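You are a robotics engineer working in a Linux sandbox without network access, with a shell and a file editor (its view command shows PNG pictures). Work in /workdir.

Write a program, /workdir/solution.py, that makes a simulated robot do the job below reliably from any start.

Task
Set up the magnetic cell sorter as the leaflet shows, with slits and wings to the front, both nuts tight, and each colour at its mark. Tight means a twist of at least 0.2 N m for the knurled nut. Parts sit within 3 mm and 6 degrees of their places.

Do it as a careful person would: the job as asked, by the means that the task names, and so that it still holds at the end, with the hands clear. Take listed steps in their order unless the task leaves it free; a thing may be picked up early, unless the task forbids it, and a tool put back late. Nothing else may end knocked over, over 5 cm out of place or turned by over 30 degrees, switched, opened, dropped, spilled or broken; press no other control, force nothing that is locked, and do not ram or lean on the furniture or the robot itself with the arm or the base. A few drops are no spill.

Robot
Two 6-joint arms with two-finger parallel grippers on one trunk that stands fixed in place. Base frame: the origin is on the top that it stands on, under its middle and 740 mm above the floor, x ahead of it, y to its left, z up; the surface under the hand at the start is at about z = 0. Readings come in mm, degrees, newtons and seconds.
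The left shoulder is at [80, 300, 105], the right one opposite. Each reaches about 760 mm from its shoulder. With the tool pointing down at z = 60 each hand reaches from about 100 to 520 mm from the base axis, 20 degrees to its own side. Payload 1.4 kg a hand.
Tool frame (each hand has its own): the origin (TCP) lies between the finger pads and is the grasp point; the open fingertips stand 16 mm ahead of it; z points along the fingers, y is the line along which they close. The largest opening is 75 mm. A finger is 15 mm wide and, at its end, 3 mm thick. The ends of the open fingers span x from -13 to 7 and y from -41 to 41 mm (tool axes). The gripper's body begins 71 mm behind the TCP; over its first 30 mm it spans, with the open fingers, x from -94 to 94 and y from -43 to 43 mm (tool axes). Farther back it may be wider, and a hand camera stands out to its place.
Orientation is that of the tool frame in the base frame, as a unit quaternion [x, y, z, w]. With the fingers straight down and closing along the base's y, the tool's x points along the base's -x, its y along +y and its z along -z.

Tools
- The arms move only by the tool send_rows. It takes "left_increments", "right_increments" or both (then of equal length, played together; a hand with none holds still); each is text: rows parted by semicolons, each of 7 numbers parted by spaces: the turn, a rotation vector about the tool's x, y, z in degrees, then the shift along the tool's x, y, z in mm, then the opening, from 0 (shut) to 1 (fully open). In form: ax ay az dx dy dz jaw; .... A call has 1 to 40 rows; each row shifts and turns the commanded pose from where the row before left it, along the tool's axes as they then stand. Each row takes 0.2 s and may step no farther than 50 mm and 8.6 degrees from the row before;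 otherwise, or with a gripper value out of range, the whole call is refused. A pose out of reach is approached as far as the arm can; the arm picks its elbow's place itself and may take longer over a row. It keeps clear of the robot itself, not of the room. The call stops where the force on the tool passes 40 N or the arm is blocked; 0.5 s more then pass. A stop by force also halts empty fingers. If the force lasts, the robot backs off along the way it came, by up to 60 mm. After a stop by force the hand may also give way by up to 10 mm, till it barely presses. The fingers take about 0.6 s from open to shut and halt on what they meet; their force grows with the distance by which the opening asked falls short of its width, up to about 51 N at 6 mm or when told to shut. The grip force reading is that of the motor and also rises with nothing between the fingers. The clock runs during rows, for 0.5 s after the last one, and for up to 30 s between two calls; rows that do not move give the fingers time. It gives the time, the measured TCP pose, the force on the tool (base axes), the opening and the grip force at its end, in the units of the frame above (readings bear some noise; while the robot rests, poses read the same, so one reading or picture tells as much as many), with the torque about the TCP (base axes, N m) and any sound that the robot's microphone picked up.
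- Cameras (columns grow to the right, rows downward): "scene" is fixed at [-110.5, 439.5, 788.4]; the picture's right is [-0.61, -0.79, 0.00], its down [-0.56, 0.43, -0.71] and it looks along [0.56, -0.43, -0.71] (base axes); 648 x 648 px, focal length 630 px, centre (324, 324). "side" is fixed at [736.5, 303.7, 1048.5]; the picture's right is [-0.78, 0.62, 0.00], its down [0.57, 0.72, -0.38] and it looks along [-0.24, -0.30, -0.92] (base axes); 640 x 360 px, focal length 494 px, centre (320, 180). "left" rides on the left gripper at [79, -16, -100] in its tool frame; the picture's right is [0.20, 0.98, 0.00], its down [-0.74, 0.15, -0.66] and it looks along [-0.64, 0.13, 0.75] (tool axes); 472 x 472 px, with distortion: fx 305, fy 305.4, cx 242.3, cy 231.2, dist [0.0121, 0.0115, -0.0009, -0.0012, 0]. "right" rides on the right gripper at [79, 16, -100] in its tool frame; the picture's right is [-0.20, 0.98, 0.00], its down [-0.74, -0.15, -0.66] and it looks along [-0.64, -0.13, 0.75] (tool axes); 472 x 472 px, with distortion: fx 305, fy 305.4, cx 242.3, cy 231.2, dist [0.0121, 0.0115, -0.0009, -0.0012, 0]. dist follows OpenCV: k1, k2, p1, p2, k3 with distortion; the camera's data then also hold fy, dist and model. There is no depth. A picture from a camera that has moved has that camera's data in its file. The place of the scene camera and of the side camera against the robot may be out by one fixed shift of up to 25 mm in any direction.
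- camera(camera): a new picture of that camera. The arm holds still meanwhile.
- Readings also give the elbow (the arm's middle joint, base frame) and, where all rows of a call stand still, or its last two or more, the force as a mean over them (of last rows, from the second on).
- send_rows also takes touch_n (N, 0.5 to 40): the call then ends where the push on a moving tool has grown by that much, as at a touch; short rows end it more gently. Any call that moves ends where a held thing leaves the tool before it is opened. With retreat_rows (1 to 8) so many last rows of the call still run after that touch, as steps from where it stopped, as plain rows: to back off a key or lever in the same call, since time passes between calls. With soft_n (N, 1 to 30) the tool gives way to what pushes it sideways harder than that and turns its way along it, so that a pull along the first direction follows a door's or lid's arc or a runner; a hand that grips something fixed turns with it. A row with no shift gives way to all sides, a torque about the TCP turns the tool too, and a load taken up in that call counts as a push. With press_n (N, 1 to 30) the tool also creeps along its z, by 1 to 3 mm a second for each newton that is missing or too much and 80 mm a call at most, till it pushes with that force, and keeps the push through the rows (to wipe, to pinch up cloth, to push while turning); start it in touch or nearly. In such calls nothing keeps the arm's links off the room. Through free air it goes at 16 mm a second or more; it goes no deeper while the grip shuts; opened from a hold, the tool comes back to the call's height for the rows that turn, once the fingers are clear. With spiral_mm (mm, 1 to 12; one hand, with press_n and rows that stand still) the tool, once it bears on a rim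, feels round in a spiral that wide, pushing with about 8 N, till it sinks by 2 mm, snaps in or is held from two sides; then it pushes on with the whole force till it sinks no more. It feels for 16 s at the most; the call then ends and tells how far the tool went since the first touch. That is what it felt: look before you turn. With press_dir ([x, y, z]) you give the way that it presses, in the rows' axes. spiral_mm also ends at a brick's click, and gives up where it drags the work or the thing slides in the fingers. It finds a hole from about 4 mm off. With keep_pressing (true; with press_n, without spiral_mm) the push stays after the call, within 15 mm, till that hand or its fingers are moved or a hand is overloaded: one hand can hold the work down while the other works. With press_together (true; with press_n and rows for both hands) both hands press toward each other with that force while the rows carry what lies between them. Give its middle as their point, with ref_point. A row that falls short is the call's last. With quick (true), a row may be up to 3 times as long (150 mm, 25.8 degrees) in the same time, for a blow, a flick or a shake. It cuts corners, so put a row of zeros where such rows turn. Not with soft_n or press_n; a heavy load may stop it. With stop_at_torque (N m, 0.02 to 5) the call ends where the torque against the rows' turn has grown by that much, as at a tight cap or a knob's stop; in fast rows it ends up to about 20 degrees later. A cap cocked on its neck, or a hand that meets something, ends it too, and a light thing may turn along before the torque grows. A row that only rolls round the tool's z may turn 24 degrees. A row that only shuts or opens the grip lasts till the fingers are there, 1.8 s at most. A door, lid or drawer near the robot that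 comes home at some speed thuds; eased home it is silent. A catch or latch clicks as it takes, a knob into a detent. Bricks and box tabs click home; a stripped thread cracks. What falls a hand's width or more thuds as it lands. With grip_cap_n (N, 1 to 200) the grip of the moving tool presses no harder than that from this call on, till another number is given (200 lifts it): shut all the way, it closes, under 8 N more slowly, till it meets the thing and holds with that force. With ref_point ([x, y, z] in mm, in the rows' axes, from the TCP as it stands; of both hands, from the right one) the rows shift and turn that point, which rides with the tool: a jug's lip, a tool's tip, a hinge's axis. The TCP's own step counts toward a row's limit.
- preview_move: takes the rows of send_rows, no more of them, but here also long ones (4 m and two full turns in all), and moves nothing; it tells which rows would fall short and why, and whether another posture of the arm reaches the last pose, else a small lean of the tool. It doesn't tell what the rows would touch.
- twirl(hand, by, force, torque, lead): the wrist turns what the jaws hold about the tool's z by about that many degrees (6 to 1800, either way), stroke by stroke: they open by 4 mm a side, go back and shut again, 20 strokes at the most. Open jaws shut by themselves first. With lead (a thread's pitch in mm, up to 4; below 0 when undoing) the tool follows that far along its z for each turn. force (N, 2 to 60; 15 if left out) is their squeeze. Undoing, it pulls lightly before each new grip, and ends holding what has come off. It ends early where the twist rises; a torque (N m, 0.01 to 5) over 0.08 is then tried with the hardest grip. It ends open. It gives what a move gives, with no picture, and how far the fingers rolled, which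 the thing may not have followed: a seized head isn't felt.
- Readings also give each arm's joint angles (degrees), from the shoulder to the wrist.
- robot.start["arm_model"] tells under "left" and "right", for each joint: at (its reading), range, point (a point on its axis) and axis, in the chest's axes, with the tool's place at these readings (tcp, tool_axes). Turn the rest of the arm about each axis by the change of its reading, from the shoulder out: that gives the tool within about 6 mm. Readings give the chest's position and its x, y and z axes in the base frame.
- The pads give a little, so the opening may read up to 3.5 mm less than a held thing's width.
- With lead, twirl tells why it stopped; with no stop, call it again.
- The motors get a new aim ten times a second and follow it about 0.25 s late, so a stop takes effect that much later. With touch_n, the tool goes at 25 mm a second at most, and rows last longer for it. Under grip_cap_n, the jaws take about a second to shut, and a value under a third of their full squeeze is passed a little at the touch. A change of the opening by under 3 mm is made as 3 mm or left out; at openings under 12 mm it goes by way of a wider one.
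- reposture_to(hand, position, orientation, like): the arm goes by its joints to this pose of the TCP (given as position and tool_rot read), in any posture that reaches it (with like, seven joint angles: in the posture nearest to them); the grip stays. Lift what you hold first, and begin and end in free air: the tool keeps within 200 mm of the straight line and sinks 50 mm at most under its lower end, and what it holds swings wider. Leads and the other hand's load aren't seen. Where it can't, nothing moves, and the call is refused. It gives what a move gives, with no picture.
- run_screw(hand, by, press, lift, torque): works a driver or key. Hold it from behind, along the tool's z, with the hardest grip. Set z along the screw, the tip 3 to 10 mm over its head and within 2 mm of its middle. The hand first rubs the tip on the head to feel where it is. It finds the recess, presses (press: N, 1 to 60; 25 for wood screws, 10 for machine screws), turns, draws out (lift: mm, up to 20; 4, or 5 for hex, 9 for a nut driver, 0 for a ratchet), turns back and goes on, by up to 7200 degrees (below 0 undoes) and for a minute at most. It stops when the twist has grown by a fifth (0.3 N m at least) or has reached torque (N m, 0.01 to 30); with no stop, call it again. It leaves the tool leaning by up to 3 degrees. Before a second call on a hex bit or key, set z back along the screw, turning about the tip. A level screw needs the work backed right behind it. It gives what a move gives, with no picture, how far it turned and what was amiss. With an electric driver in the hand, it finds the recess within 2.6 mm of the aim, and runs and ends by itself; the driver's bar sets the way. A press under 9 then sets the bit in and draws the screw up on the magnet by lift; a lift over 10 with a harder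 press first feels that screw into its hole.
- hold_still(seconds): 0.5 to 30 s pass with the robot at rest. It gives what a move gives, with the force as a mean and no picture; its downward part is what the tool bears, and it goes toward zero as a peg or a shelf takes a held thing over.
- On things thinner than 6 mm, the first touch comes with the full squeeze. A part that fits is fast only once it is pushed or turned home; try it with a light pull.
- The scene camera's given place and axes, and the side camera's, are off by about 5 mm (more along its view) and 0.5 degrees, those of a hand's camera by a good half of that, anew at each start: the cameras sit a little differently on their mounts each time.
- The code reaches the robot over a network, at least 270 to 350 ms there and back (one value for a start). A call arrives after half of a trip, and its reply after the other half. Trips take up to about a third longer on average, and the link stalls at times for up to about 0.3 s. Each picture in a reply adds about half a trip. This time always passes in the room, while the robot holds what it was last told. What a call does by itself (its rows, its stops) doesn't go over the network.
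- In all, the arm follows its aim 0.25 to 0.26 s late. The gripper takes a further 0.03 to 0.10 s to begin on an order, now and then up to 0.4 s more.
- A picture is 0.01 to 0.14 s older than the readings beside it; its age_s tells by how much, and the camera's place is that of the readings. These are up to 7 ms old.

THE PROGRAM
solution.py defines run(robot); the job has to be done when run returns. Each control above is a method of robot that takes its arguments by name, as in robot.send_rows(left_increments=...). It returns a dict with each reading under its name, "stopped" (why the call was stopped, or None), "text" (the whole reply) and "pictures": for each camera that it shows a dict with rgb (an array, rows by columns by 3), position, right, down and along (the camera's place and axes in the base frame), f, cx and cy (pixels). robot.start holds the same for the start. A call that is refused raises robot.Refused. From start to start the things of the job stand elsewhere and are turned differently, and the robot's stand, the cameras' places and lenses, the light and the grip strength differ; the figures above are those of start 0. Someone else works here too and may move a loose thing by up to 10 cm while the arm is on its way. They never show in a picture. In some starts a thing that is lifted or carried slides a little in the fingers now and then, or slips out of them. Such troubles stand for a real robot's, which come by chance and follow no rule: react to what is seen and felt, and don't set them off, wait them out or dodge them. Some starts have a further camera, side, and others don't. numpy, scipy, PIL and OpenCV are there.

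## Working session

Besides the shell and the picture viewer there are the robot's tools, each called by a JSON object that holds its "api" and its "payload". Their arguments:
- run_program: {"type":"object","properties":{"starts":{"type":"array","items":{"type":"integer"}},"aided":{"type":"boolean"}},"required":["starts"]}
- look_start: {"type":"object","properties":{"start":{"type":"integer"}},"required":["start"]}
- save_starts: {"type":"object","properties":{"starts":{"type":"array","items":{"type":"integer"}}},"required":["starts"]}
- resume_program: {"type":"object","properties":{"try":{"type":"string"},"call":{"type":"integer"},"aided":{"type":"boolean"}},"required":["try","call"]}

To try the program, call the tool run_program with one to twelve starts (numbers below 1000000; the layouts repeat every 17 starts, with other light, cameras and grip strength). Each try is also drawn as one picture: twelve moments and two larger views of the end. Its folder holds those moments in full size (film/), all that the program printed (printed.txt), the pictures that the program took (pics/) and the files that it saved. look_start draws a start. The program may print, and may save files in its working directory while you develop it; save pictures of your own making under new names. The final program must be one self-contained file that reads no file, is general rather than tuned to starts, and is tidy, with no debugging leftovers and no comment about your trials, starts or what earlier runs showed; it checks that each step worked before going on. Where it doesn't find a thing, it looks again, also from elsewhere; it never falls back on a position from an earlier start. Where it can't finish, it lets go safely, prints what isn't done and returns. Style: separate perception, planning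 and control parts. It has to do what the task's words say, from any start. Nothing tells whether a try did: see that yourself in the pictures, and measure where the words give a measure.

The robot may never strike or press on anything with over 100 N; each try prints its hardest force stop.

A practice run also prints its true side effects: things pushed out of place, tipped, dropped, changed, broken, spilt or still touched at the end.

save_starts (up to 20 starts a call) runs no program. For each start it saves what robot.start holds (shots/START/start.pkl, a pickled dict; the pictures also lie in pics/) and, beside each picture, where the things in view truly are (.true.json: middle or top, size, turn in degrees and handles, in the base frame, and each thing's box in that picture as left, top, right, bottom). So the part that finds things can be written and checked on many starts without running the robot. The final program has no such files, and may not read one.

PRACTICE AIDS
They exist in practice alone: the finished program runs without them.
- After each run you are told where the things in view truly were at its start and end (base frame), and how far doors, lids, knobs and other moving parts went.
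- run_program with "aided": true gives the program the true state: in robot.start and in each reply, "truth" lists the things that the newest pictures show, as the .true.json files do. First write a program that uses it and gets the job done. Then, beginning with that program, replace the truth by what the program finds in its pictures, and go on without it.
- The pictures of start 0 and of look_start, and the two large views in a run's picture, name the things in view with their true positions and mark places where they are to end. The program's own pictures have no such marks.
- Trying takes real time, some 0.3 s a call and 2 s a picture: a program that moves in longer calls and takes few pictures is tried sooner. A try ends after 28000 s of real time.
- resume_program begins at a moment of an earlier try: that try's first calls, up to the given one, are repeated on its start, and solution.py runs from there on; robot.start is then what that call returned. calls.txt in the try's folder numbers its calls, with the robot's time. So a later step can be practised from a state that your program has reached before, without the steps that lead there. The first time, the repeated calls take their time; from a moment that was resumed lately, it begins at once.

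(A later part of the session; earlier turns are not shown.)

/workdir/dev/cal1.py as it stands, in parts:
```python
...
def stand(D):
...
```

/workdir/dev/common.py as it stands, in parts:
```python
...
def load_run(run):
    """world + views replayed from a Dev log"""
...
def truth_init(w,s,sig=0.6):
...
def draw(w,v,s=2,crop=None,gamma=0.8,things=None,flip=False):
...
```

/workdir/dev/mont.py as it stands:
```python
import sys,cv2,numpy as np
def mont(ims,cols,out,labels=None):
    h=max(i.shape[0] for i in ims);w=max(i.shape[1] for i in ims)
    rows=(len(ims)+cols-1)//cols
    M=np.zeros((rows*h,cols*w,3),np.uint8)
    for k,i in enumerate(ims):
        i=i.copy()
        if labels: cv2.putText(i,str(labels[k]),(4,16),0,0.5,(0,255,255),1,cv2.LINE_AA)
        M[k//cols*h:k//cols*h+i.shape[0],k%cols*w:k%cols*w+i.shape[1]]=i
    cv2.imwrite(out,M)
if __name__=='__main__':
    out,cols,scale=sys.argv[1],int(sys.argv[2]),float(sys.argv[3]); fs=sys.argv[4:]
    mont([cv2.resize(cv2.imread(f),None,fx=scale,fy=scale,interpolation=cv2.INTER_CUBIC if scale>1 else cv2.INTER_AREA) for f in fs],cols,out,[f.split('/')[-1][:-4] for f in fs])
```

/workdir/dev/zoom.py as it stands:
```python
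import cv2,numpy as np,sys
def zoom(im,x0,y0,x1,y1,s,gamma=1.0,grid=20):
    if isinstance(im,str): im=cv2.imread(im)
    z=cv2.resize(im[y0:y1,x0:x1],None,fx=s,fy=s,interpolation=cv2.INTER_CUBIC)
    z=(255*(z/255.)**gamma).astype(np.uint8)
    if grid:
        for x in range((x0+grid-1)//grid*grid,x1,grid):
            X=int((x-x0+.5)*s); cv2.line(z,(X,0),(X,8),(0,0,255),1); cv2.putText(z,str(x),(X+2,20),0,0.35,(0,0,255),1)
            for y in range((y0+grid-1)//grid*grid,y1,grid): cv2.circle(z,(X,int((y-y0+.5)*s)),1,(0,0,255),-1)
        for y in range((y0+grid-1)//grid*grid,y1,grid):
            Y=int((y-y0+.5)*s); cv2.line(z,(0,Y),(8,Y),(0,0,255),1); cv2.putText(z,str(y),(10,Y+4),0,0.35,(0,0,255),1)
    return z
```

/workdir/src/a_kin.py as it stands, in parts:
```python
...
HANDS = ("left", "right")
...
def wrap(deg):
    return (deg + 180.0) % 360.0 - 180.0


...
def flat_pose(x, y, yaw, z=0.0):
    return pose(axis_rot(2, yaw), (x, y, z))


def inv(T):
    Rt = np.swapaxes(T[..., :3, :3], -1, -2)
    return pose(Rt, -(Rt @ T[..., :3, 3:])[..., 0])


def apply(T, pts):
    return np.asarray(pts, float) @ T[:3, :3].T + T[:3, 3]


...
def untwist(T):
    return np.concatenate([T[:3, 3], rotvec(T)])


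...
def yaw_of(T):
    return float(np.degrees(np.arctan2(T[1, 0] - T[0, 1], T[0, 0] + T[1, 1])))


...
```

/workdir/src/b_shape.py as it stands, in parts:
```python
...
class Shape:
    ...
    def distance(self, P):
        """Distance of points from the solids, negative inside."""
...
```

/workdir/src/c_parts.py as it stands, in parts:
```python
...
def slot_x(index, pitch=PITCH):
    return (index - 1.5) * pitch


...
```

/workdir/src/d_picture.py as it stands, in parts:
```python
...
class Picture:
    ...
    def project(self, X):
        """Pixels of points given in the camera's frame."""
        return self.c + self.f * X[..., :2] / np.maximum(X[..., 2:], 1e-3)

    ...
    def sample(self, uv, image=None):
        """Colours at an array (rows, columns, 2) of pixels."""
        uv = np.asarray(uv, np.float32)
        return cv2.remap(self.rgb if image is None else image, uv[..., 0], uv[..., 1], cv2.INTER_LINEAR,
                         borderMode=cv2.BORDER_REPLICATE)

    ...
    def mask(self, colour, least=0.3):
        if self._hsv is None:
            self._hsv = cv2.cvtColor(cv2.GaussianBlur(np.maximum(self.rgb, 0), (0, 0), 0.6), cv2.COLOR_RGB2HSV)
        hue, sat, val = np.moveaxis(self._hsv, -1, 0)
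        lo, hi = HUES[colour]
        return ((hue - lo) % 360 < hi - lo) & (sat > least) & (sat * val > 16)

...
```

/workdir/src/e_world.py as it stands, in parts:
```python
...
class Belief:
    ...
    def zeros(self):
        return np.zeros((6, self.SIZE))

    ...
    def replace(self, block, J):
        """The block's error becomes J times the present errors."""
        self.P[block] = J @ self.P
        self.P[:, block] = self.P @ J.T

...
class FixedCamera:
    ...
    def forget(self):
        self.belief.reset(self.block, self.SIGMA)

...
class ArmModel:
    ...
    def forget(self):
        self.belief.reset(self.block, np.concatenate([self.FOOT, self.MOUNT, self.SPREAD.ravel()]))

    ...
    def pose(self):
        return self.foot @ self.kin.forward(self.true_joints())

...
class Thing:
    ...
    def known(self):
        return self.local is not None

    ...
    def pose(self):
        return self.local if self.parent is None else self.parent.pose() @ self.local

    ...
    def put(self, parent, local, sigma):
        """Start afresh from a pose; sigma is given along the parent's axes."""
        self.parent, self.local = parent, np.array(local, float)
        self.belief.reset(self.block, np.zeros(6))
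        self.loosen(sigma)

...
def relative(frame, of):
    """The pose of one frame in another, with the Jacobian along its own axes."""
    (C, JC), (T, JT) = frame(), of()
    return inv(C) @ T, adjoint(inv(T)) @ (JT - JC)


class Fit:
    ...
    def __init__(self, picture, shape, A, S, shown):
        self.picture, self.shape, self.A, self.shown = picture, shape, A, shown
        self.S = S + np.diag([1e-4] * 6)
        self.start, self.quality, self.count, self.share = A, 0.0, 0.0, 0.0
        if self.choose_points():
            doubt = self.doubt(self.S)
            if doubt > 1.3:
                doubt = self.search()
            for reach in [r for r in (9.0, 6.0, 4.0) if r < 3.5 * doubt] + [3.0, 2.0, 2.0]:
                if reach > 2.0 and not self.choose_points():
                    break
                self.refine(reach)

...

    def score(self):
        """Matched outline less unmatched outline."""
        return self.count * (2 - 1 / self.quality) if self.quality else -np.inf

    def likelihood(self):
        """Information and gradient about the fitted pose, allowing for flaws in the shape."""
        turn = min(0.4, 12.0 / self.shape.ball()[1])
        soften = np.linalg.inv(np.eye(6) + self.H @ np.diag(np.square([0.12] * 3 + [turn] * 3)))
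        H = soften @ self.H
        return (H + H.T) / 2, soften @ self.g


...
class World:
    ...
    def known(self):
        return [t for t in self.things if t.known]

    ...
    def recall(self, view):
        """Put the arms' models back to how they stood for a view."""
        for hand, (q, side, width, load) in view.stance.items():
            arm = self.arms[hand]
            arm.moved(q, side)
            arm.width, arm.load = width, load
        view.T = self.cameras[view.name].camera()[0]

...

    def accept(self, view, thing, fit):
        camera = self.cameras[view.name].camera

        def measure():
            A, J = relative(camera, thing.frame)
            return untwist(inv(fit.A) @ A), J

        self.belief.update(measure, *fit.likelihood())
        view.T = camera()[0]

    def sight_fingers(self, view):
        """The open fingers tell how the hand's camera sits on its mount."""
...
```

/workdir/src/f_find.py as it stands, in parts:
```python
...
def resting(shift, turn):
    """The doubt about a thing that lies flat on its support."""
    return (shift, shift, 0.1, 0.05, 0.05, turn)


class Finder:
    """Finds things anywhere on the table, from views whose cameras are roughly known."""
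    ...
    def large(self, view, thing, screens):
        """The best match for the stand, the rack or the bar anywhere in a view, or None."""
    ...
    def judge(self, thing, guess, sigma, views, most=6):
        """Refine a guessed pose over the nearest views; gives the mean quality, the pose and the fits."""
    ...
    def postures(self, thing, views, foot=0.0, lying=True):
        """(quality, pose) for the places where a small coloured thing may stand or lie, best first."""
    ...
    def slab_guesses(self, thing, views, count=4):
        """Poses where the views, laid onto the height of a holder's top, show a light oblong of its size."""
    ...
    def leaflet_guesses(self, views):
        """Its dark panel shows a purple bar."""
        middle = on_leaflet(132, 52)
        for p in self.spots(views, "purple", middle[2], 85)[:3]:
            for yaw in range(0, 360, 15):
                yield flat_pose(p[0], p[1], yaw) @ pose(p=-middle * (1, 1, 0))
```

```bash
cd /workdir; cat >> src/e_world.py <<'E'

    def observe(self, view, things):
        """Take in what a view shows of these things; gives for each True (seen), False (not there) or None."""
        self.recall(view)
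        verdict, screens = {}, None
        for thing in things:
            if thing.known:
                screens = screens or self.screens(view)
                fit = self.fit(view, thing, screens)
                verdict[thing] = fit.verdict(thing.small)
                if verdict[thing]:
                    before = view.T
                    self.accept(view, thing, fit)
                    screens = screens if np.abs(untwist(inv(before) @ view.T)).max() < 0.3 else None
        return verdict
E
python3 - <<'E'
s=open('/workdir/src/e_world.py').read()
s=s.replace('''    def score(self):''','''    def verdict(self, small):
        """True where the shape is there, False where it should show but does not, else None."""
        if self.quality > 0.55 and self.count > (7 if small else 25) and self.surprise < 22:
            return True
        if self.share > 0.5 and self.weight.sum() > (9 if small else 40) and (self.quality < 0.4 or self.surprise >= 22):
            return False
        return None

    def score(self):''')
s=s.replace("self.start, self.quality, self.count, self.share = A, 0.0, 0.0, 0.0","self.start, self.weight = A, np.zeros(0)\n        self.quality = self.count = self.share = self.surprise = 0.0")
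open('/workdir/src/e_world.py','w').write(s)
E
cat >> src/f_find.py <<'E'

    # -- the whole table

    def settle(self, views):
        for view in views:
            self.world.recall(view)
            view.screens = self.world.screens(view)

    def track_large(self, view):
        """Find or follow the stand, the bar and the rack, and with them correct the view's camera."""
        world, seen = self.world, False
        for thing in (world.stand, world.bar, world.rack):
            if world.observe(view, [thing]).get(thing):
                seen = True
                continue
            fit = self.large(view, thing, world.screens(view))
            if fit is None:
                continue
            if not thing.known:
                T = view.T @ fit.A
                thing.shape = fit.shape
                thing.put(None, flat_pose(*T[:2, 3], yaw_of(T)), resting(60, 20))
            if world.plausible(view, thing, fit):
                world.accept(view, thing, fit)
                seen = True
        return seen

    def find_small(self, things, views):
        """Give each of these tubes, strainers and nuts the best place that nothing else has taken."""
        offers = []
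        for thing in things:
            thing.local = None
        self.settle(views)
        for key in {(t.kind, t.colour) for t in things}:
            alike = [t for t in things if (t.kind, t.colour) == key]
            foot = self.TUBE_FOOT if key[0] == "tube" else 0.0
            offers += [(quality, T, alike) for quality, T in self.postures(alike[0], views, foot)]
        for quality, T, alike in sorted(offers, key=lambda offer: -offer[0]):
            thing = next((t for t in alike if not t.known), None)
            if thing is not None and quality > 0.5:
                middle = apply(T, (0, 0, self.MIDDLE[thing.kind]))
                if all(t.shape.distance(apply(inv(t.pose()), middle)) > 3 for t in self.world.known()
                       if t.small or thing.kind != "tube"):
                    thing.put(None, T, resting(2, 0.1) if T[2, 2] > 0.7 else (2, 2, 0.5, 2, 2, 5))

    def find_fixture(self, thing, guesses, views, sigma, least=0.6):
        rough = [self.judge(thing, T, sigma, views, 3)[:2] for T in guesses]
        fine = [self.judge(thing, T, resting(2, 1), views, 8) for _, T in sorted(rough, key=lambda r: -r[0])[:4]]
        quality, T, _ = max(fine, key=lambda r: r[0], default=(0, None, None))
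        if quality > least:
            thing.put(None, T, resting(2, 1))
            self.settle(views)

    def find_rest(self, views):
        world = self.world
        self.settle(views)
        if not world.leaflet.known:
            self.find_fixture(world.leaflet, self.leaflet_guesses(views), views, resting(7, 7), 0.45)
        self.find_small([t for t in world.tubes if not t.known], views)
        tubes = np.array([t.pose()[:2, 3] for t in world.tubes if t.known and t.pose()[2, 2] > 0.7])
        if not world.tube_holder.known and len(tubes) == 4:
            along = np.linalg.svd(tubes - tubes.mean(0))[2][0]
            guess = flat_pose(*tubes.mean(0), np.degrees(np.arctan2(along[1], along[0])))
            self.find_fixture(world.tube_holder, [guess], views, resting(2, 1), 0.3)
        for holder in (world.column_holder, world.spare_holder, world.tube_holder):
            if not holder.known:
                self.settle(views)
                self.find_fixture(holder, self.slab_guesses(holder, views), views, resting(3, 2))
                if holder is world.column_holder and holder.known:
                    for i, column in enumerate(world.columns):
                        column.put(holder, pose(p=(slot_x(i, HOLDER_PITCH), 0, self.COLUMN_FOOT)), (0.3, 0.3, 0.1, 0.4, 0.4, 1.5))
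        self.find_small([t for t in world.strainers + world.nuts if not t.known], views)

    def build(self, views):
        """Work out the cameras' errors and the places of all things from the views of a survey."""
        world = self.world
        for view in views:
            world.recall(view)
            world.sight_fingers(view)
        waiting = sorted(views, key=lambda v: v.name in HANDS)
        for _ in range(2):
            waiting = [view for view in waiting if not self.track_large(view)]
        self.find_rest(views)
        for camera in world.cameras.values():
            camera.forget()
        for thing in world.known():
            if thing.parent is None and thing.local[2, 2] > 0.7:
                thing.put(None, thing.local, resting(8, 3))
        for view in views:
            world.recall(view)
            world.sight_fingers(view)
        for things in ([world.stand, world.bar, world.rack, world.column_holder, world.tube_holder, world.spare_holder],
                       world.tubes + world.strainers + world.nuts):
            for view in views:
                world.observe(view, things)
E
python3 - <<'E'
s=open('/workdir/src/e_world.py').read()
s=s.replace('''    def accept(self, view''','''    def plausible(self, view, thing, fit):
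        """Whether a match that was found without the belief's help agrees with it."""
        A, J = relative(self.cameras[view.name].camera, thing.frame)
        H, y = fit.likelihood()[0], untwist(inv(fit.A) @ A)
        return y @ np.linalg.solve(np.eye(6) + 2.0 * H @ J @ self.belief.P @ J.T, H @ y) < 25

    def accept(self, view''')
open('/workdir/src/e_world.py','w').write(s)
E
cat >> dev/common.py <<'E'
NAMES={'stand':'sorter stand','rack':'collecting rack','bar':'magnet bar','tube':'collecting tube','column':'separation column','strainer':'cell strainer','nut':'knurled nut'}
def compare(w,T):
    out=[]
    for t in w.things:
        if not t.known: out.append('%s MISSING'%t.name);continue
        if t.kind not in NAMES: continue
        P=t.pose();h={'stand':77,'rack':18,'bar':15,'tube':37.5,'column':46.5,'strainer':14,'nut':8}[t.kind]
        c=apply(P,(0,-5*(t.kind=='column'),h));C=[x for x in T if x['name']==NAMES[t.kind]]
        if t.kind in('tube','strainer') and len(C)==4: C=[C[COLOURS.index(t.colour)]]
        if not C: continue
        x=min(C,key=lambda x:np.linalg.norm(c-x['centre']));e=c-x['centre']
        if t.kind=='nut' and np.linalg.norm(e)>20 and len(C)==1: out.append('nut2(%.0f,%.0f%s)'%(*c[:2],' LYING' if P[2,2]<.7 else ''));continue
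        dy=wrap(yaw_of(P)-x['yaw']) if t.kind in('stand','bar','column') else wrap(2*(yaw_of(P)-x['yaw']))/2 if t.kind=='rack' else 0
        bad=np.linalg.norm(e)>7 or abs(dy)>2 or (P[2,2]<.7)!=(x['tilt']>45)
        if bad or t.kind in('stand','nut') or P[2,2]<.7: out.append('%s%s(%.1f,%.1f,%.1f;%.1f)'%('BAD ' if bad else '',t.name,*e,dy))
    return ' '.join(out)
E
cat > dev/t2.py <<'E'
exec(open('/workdir/dev/common.py').read())
for run in sys.argv[1:]:
    w,V=load_run(run);t0=time.time();Finder(w).build(V)
    T=json.load(open(glob.glob(f"/workdir/shots/{run.split('start')[1]}/pics/*scene.true.json")[0]))['things']
    print(run,'%.0fs'%(time.time()-t0),w.stand.shape.order==COLOURS,compare(w,T),flush=True)
    cv2.imwrite(f'/workdir/v/s_{run}.png',draw(w,V[4],1))
E
export OMP_NUM_THREADS=1; python3 dev/t2.py 007_start{0,1,2,3,4,5} > /tmp/a.txt 2>&1 & python3 dev/t2.py 007_start{6,7,8,9,10,13}; wait; cat /tmp/a.txt
```

```text
007_start6 12s True stand(-3.1,4.5,0.1;0.3) BAD bar(-4.9,6.3,-0.0;0.5) BAD rack(-5.6,6.1,-0.2;0.5) BAD green strainer(-5.9,5.4,0.7;0.0) BAD orange strainer(-6.5,4.8,0.7;0.0) BAD blue strainer(-6.2,5.1,0.6;0.0) BAD yellow strainer(-5.3,5.0,-0.3;0.0) nut2(629,-85) BAD nut(-2.5,6.6,-0.3;0.0) BAD column(-6.0,-13.7,-0.3;179.9) BAD column(-6.1,-12.8,-0.3;179.9) BAD column(-6.2,-12.9,-0.3;179.9) BAD column(-5.3,-13.0,-0.3;179.9)
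007_start7 12s True stand(-2.1,6.0,0.1;0.8) BAD bar(-4.6,6.5,0.1;0.6) BAD rack(-3.3,7.9,-0.2;0.2) green tube MISSING nut2(728,-54 LYING) BAD nut(-1.8,8.8,2.8;0.0) BAD column(-1.5,-13.2,-0.6;-179.9) BAD column(-1.5,-13.3,-0.5;-179.9) BAD column(-1.6,-12.5,-0.5;-179.9) BAD column(-1.6,-11.6,-0.5;-179.9) leaflet MISSING
007_start8 12s True stand(-1.5,-1.6,0.1;-0.0) nut(-1.3,-3.5,-0.2;0.0) nut2(690,-77 LYING) BAD column(-1.1,-16.6,-0.4;179.4) BAD column(-1.2,-17.0,-0.5;179.4) BAD column(-0.2,-17.4,-0.5;179.4) BAD column(-0.3,-17.8,-0.5;179.4) leaflet MISSING
007_start9 11s True stand(-0.3,2.0,0.2;-0.5) nut2(536,26 LYING) nut(-0.4,0.5,-0.1;0.0)
007_start10 13s True BAD stand(-15.9,-2.4,0.1;0.3) BAD bar(-16.7,-2.3,-0.0;0.1) BAD rack(-15.3,-1.3,-0.0;0.0) green tube MISSING BAD orange tube(-15.1,-0.9,0.3;0.0) BAD blue tube(-15.3,-0.1,0.6;0.0) BAD yellow tube(-14.5,-0.8,0.3;0.0) BAD green strainer(-13.7,-1.4,-0.0;0.0) BAD orange strainer(-14.3,-0.2,0.5;0.0) BAD blue strainer(-14.5,-0.4,-0.1;0.0) BAD yellow strainer(-16.2,-1.0,0.3;0.0) BAD nut(-15.8,-3.3,0.4;0.0) nut2(612,-65) BAD column(-15.6,-16.1,2.1;179.3) BAD column(-15.6,-16.7,2.1;179.3) BAD column(-15.6,-17.2,2.0;179.3) BAD column(-15.6,-16.8,2.0;179.3)
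007_start13 18s True stand(-3.7,1.6,0.1;0.4) nut2(295,-54) nut MISSING leaflet MISSING
007_start0 12s True stand(6.2,2.2,0.3;0.5) BAD orange strainer(7.2,2.0,0.7;0.0) yellow strainer(6.9,0.2,-0.6;0.0) nut2(624,-101) BAD nut(6.3,3.1,2.8;0.0) BAD column(6.9,2.0,1.0;-0.3) BAD column(6.7,2.3,1.0;-0.3)
007_start1 14s True BAD stand(-9.9,-4.3,0.1;-0.4) BAD bar(-9.9,-5.0,-0.1;-0.5) BAD rack(-9.6,-4.4,-0.0;-0.1) green tube MISSING BAD orange tube(-9.3,-3.4,0.4;0.0) BAD blue tube(-11.2,-2.9,0.0;0.0) BAD yellow tube(-10.1,-4.0,-0.2;0.0) BAD green strainer(-10.2,-4.5,-0.3;0.0) BAD orange strainer(-10.8,-3.8,-0.8;0.0) BAD blue strainer(-10.0,-4.3,0.2;0.0) BAD yellow strainer(-10.1,-3.3,-0.4;0.0) nut2(608,-27) BAD nut(-9.5,-4.5,0.4;0.0) BAD column(-8.1,-19.5,-0.2;179.5) BAD column(-8.4,-19.5,-0.2;179.5) BAD column(-8.7,-19.5,-0.2;179.5) BAD column(-8.0,-20.5,-0.2;179.5)
007_start2 12s True stand(-4.2,0.7,0.2;0.4) nut2(599,-134) BAD nut(-4.6,0.6,2.3;0.0) leaflet MISSING
007_start3 16s True stand(1.1,3.9,0.3;0.2) blue tube MISSING nut(1.4,4.0,0.4;0.0) nut2(707,-113) BAD column(4.8,-15.3,1.3;-179.2) BAD column(4.0,-15.1,1.2;-179.2) BAD column(4.2,-14.8,1.2;-179.2) BAD column(4.4,-14.5,1.1;-179.2) leaflet MISSING
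007_start4 13s True stand(-2.6,1.9,0.3;-0.1) nut2(630,-104) nut(-2.2,3.2,0.1;0.0) BAD column(-1.6,-15.1,1.5;-180.0) BAD column(-1.7,-15.1,1.4;-180.0) BAD column(-1.8,-15.0,1.4;-180.0) BAD column(-1.9,-14.9,1.4;-180.0)
007_start5 13s True BAD stand(-0.6,7.2,0.1;0.8) BAD bar(-0.1,10.8,-0.1;0.3) BAD rack(2.4,6.7,-0.1;1.0) BAD blue strainer(2.2,7.2,0.2;0.0) BAD nut(2.6,10.0,2.3;0.0) nut2(608,-29 LYING)
```

```bash
cd /workdir; OMP_NUM_THREADS=1 python3 - <<'E'
exec(open('/workdir/dev/common.py').read())
w,V=load_run('007_start10');F=Finder(w)
for v in V: w.recall(v);w.sight_fingers(v)
for v in sorted(V,key=lambda v:v.name in HANDS):
    r=F.track_large(v);print(v.name,r,w.stand.pose()[:2,3],*[untwist(inv(pose(p=a.kin.root))@a.foot@pose(p=a.kin.root))[:3] for a in w.arms.values()])
F.find_rest(V)
v=V[4];X,U=np.meshgrid(np.arange(-209,209,.6),np.arange(301,0,-.6));P=np.stack([X,.5*U,2.5+.866*U],-1)
uv=v.picture.project(apply(inv(v.T)@w.leaflet.pose(),P));im=v.picture.sample(uv)
for c in('red','purple'):
    m=v.picture.sample(uv,v.picture.mask(c,.25).astype(np.float32))>.5
    n,l,st,ce=cv2.connectedComponentsWithStats(cv2.morphologyEx(m.astype(np.uint8),cv2.MORPH_CLOSE,np.ones((9,9))))
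    print(c,[(round(-209+x*.6),round(301-y*.6),int(s[4]*.36)) for (x,y),s in zip(ce[1:],st[1:]) if s[4]>200])
cv2.imwrite('/workdir/v/a.png',np.clip(im[...,::-1],0,255))
E
```

```text
scene True [709.16 111.3 ] [0. 0. 0.] [0. 0. 0.]
side True [710.84 114.21] [0. 0. 0.] [0. 0. 0.]
scene True [710.8  114.14] [0. 0. 0.] [0. 0. 0.]
side True [710.91 114.11] [0. 0. 0.] [0. 0. 0.]
right True [711.73 113.43] [0. 0. 0.] [-0.14  0.13  0.61]
left False [711.73 113.43] [0. 0. 0.] [-0.14  0.13  0.61]
left True [711.21 108.35] [-0.01  1.94  1.79] [-0.03 -0.85  0.64]
left True [711.74 109.  ] [-0.08  1.75  1.68] [-0.03 -0.72  0.64]
left True [710.27 109.68] [0.56 1.47 1.11] [-0.19 -0.61  0.62]
left True [708.5  109.46] [0.95 1.61 0.02] [-0.36 -0.67  0.62]
left True [708.35 109.49] [0.99 1.65 0.38] [-0.37 -0.69  0.62]
left True [708.4  109.68] [ 0.92  1.79 -0.27] [-0.34 -0.7   0.62]
left True [708.4  110.18] [ 0.94  1.66 -0.33] [-0.34 -0.63  0.62]
right True [707.12 107.74] [-0.05  0.34 -0.33] [0.85 0.98 2.58]
right True [704.53 105.77] [-1.75  1.01 -0.43] [3.03 0.25 2.36]
right True [702.62 104.04] [-3.24  0.14 -0.5 ] [5.03 1.32 1.88]
right False [702.62 104.04] [-3.24  0.14 -0.5 ] [5.03 1.32 1.88]
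right True [702.03 102.87] [-3.78 -0.77 -0.54] [5.61 2.42 0.72]
right True [701.52 102.45] [-4.19 -0.71 -0.58] [5.92 2.34 0.23]
right True [701.14 102.43] [-4.43 -0.27 -0.59] [ 6.38  1.9  -0.02]
red [(1, 218, 809), (135, 209, 739), (-133, 118, 398), (0, 116, 371), (134, 115, 361), (0, 34, 843), (-134, 27, 226)]
purple [(-133, 151, 352), (1, 61, 506), (135, 48, 1152)][ WARN:0@12.951] global loadsave.cpp:1063 imwrite_ Unsupported depth image for selected encoder is fallbacked to CV_8U.
```

View /workdir/v/a.png

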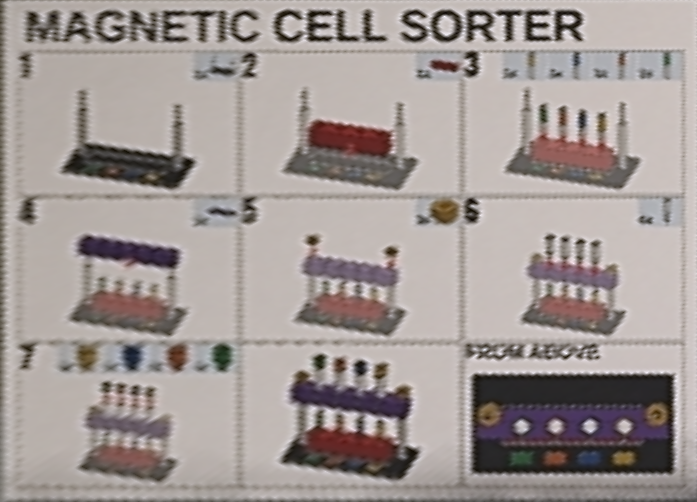

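```bash
cd /workdir; cat > dev/prior.py <<'E'
exec(open('/workdir/dev/dims.py').read())
X=[];S=[]
for run in sys.argv[1:]:
    w,V=load_run(run);truth_init(w,run.split('start')[1])
    for v in V: w.recall(v);w.sight_fingers(v)
    for v in V: w.observe(v,[w.stand,w.bar,w.rack,w.column_holder,w.tube_holder]+w.strainers+w.nuts)
    for h,a in w.arms.items():
        r=pose(p=a.kin.root);m=np.r_[untwist(inv(r)@a.foot@r),untwist(inv(a.stated_mount)@a.mount),a.terms.ravel()]
        X.append(m);S.append(np.diag(w.belief.P)[a.block]);
        if run[2]=='4': print(run,h,m[:6],m[12:18],m[18:24],m[24:30])
X=np.array(X);S=np.array(S)
for n,f in (('left mean',X[::2].mean(0)),('right mean',X[1::2].mean(0)),('sd',X.std(0)),('post sd',np.sqrt(S.mean(0)))): print(n);print(f.reshape(7,6)[:6])
E
OMP_NUM_THREADS=1 python3 dev/prior.py 007_start{0,1,2,3,4,5,6,7,8,9,10,13} 004_start{3,8}
```

```text
004_start3 left [ 2.38 -0.9  -4.18  0.21 -1.06  0.01] [-0.11  0.39 -1.58  1.65  0.26  0.83] [-0.04  0.08  0.02 -0.09  0.14 -0.05] [ 0.    0.06  0.19  0.36  1.59 -0.02]
004_start3 right [-5.23  0.71 -3.08  0.07 -0.97 -0.01] [-0.08 -0.06 -0.47 -1.07 -0.76 -3.43] [-0.    0.01 -0.02 -0.19 -0.13  0.01] [ 0.    0.06  0.11 -0.01  0.84 -0.  ]
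004_start8 left [-1.88 -0.94 -4.1   0.08 -1.27  0.  ] [-0.05  0.53 -0.51  0.01 -0.21 -0.76] [ 0.01  0.05 -0.15 -0.22 -0.35  0.01] [ 0.    0.02  0.05  0.14  0.35 -0.  ]
004_start8 right [ 8.11 -1.48 -3.17 -0.2  -1.48  0.01] [ 0.23  0.89 -0.53  1.76  0.24  1.06] [ 0.01  0.12 -0.14 -0.01  0.07 -0.  ] [0.   0.02 0.15 0.25 1.08 0.  ]
left mean
[[ 4.56 -0.38 -2.45  0.12 -1.02 -0.  ]
 [-0.16 -0.02  0.54  0.2   0.01  0.02]
 [ 0.01  0.28 -1.13  1.08  0.11 -0.77]
 [-0.02  0.26 -0.14  0.01 -0.12  0.01]
 [ 0.    0.05  0.27  0.4   0.64 -0.  ]
 [-0.12 -0.06 -0.02 -0.01 -0.05 -0.02]]
right mean
[[ 2.33 -1.27 -2.16 -0.02 -1.11 -0.02]
 [-0.48  1.2  -1.26  0.18  0.08 -0.03]
 [-0.15  0.33 -0.92  0.31 -0.59  0.54]
 [ 0.03  0.28 -0.1  -0.   -0.1  -0.  ]
 [ 0.    0.05  0.26  0.36  0.62  0.  ]
 [-0.1  -0.06 -0.02 -0.02 -0.04 -0.03]]
sd
[[7.02 2.45 1.78 0.19 0.24 0.03]
 [1.39 1.54 3.36 0.16 0.16 0.18]
 [0.27 0.34 0.52 1.58 1.1  2.4 ]
 [0.04 0.11 0.1  0.1  0.11 0.03]
 [0.   0.02 0.07 0.18 0.25 0.  ]
 [0.02 0.02 0.01 0.01 0.01 0.02]]
post sd
[[0.58 0.61 1.26 0.09 0.11 0.29]
 [0.17 0.14 0.1  0.06 0.06 0.06]
 [0.3  0.44 0.86 0.41 0.08 0.12]
 [0.07 0.43 0.14 0.37 0.21 0.04]
 [0.   0.06 0.17 0.22 0.38 0.2 ]
 [0.02 0.02 0.02 0.02 0.03 0.03]]
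```

```bash
cd /workdir && ls -la . src dev runs && wc -l src/*.py
```

```text
.:
total 52
drwxr-xr-x  9 agent agent 4096 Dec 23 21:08 .
drwxr-xr-x 22 root  root  4096 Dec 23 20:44 ..
drwxr-xr-x  3 agent agent 4096 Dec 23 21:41 dev
drwxr-xr-x  2 agent agent 4096 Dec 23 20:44 pics
drwxr-xr-x 20 agent agent 4096 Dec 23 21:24 runs
drwxr-xr-x 19 agent agent 4096 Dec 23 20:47 shots
-rw-r--r--  1 agent agent 8199 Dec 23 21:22 solution.py
drwxr-xr-x  2 agent agent 4096 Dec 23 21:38 src
drwxr-xr-x  3 agent agent 4096 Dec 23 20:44 start0
drwxr-xr-x  2 agent agent 4096 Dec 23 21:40 v

dev:
total 244
drwxr-xr-x 3 agent agent   4096 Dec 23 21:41 .
drwxr-xr-x 9 agent agent   4096 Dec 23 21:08 ..
drwxr-xr-x 2 agent agent   4096 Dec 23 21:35 cache
-rw-r--r-- 1 agent agent    389 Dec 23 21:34 cache.py
-rw-r--r-- 1 agent agent   2142 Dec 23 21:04 cal1.py
-rw-r--r-- 1 agent agent   4584 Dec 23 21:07 cal2.py
-rw-r--r-- 1 agent agent   3030 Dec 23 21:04 cal_common.py
-rw-r--r-- 1 agent agent   1436 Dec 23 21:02 col.py
-rw-r--r-- 1 agent agent   4502 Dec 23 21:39 common.py
-rw-r--r-- 1 agent agent   2298 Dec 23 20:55 devlib.py
-rw-r--r-- 1 agent agent   3048 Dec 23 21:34 dims.py
-rw-r--r-- 1 agent agent   1759 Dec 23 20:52 e1.py
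-rw-r--r-- 1 agent agent   1767 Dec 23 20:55 e2.py
-rw-r--r-- 1 agent agent   2064 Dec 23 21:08 e3.py
-rw-r--r-- 1 agent agent   2212 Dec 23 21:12 e4.py
-rw-r--r-- 1 agent agent   1050 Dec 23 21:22 e5.py
-rw-r--r-- 1 agent agent   1183 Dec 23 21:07 err1.py
-rw-r--r-- 1 agent agent   1961 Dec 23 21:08 err2.py
-rw-r--r-- 1 agent agent 105795 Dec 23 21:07 errdata.pkl
-rw-r--r-- 1 agent agent   2792 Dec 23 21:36 fing.py
-rw-r--r-- 1 agent agent   1105 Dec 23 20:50 fitkin.py
-rw-r--r-- 1 agent agent    680 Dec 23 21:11 fr1.py
-rw-r--r-- 1 agent agent   1693 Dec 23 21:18 kp.py
-rw-r--r-- 1 agent agent   1628 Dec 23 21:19 layouts.py
-rw-r--r-- 1 agent agent   1530 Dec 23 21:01 m1.py
-rw-r--r-- 1 agent agent   1262 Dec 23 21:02 m2.py
-rw-r--r-- 1 agent agent    727 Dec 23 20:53 mont.py
-rw-r--r-- 1 agent agent    744 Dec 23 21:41 prior.py
-rw-r--r-- 1 agent agent    500 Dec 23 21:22 sv.py
-rw-r--r-- 1 agent agent    803 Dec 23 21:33 t1.py
-rw-r--r-- 1 agent agent    387 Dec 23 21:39 t2.py
-rw-r--r-- 1 agent agent    796 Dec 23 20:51 t_kin.py
-rw-r--r-- 1 agent agent    282 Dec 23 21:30 tri.py
-rw-r--r-- 1 agent agent    728 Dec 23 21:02 zoom.py

runs:
total 80
drwxr-xr-x 20 agent agent 4096 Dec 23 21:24 .
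drwxr-xr-x  9 agent agent 4096 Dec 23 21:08 ..
drwxr-xr-x  4 agent agent 4096 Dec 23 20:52 002_start3
drwxr-xr-x  4 agent agent 4096 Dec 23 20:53 003_start3
drwxr-xr-x  4 agent agent 4096 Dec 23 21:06 004_start3
drwxr-xr-x  4 agent agent 4096 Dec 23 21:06 004_start8
drwxr-xr-x  4 agent agent 4096 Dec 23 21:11 005_start8
drwxr-xr-x  4 agent agent 4096 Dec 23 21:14 006_start14
drwxr-xr-x  4 agent agent 4096 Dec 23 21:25 007_start0
drwxr-xr-x  4 agent agent 4096 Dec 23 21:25 007_start1
drwxr-xr-x  4 agent agent 4096 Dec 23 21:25 007_start10
drwxr-xr-x  4 agent agent 4096 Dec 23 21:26 007_start13
drwxr-xr-x  4 agent agent 4096 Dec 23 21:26 007_start2
drwxr-xr-x  4 agent agent 4096 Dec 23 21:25 007_start3
drwxr-xr-x  4 agent agent 4096 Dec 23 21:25 007_start4
drwxr-xr-x  4 agent agent 4096 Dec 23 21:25 007_start5
drwxr-xr-x  4 agent agent 4096 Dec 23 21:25 007_start6
drwxr-xr-x  4 agent agent 4096 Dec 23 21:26 007_start7
drwxr-xr-x  4 agent agent 4096 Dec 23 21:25 007_start8
drwxr-xr-x  4 agent agent 4096 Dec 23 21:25 007_start9

src:
total 76
drwxr-xr-x 2 agent agent  4096 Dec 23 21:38 .
drwxr-xr-x 9 agent agent  4096 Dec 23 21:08 ..
-rw-r--r-- 1 agent agent  6513 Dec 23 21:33 a_kin.py
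-rw-r--r-- 1 agent agent  7397 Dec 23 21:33 b_shape.py
-rw-r--r-- 1 agent agent  5616 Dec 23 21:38 c_parts.py
-rw-r--r-- 1 agent agent  5759 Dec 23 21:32 d_picture.py
-rw-r--r-- 1 agent agent 19187 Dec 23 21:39 e_world.py
-rw-r--r-- 1 agent agent 14228 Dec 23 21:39 f_find.py
  173 src/a_kin.py
  145 src/b_shape.py
  151 src/c_parts.py
  114 src/d_picture.py
  437 src/e_world.py
  260 src/f_find.py
 1280 total
```

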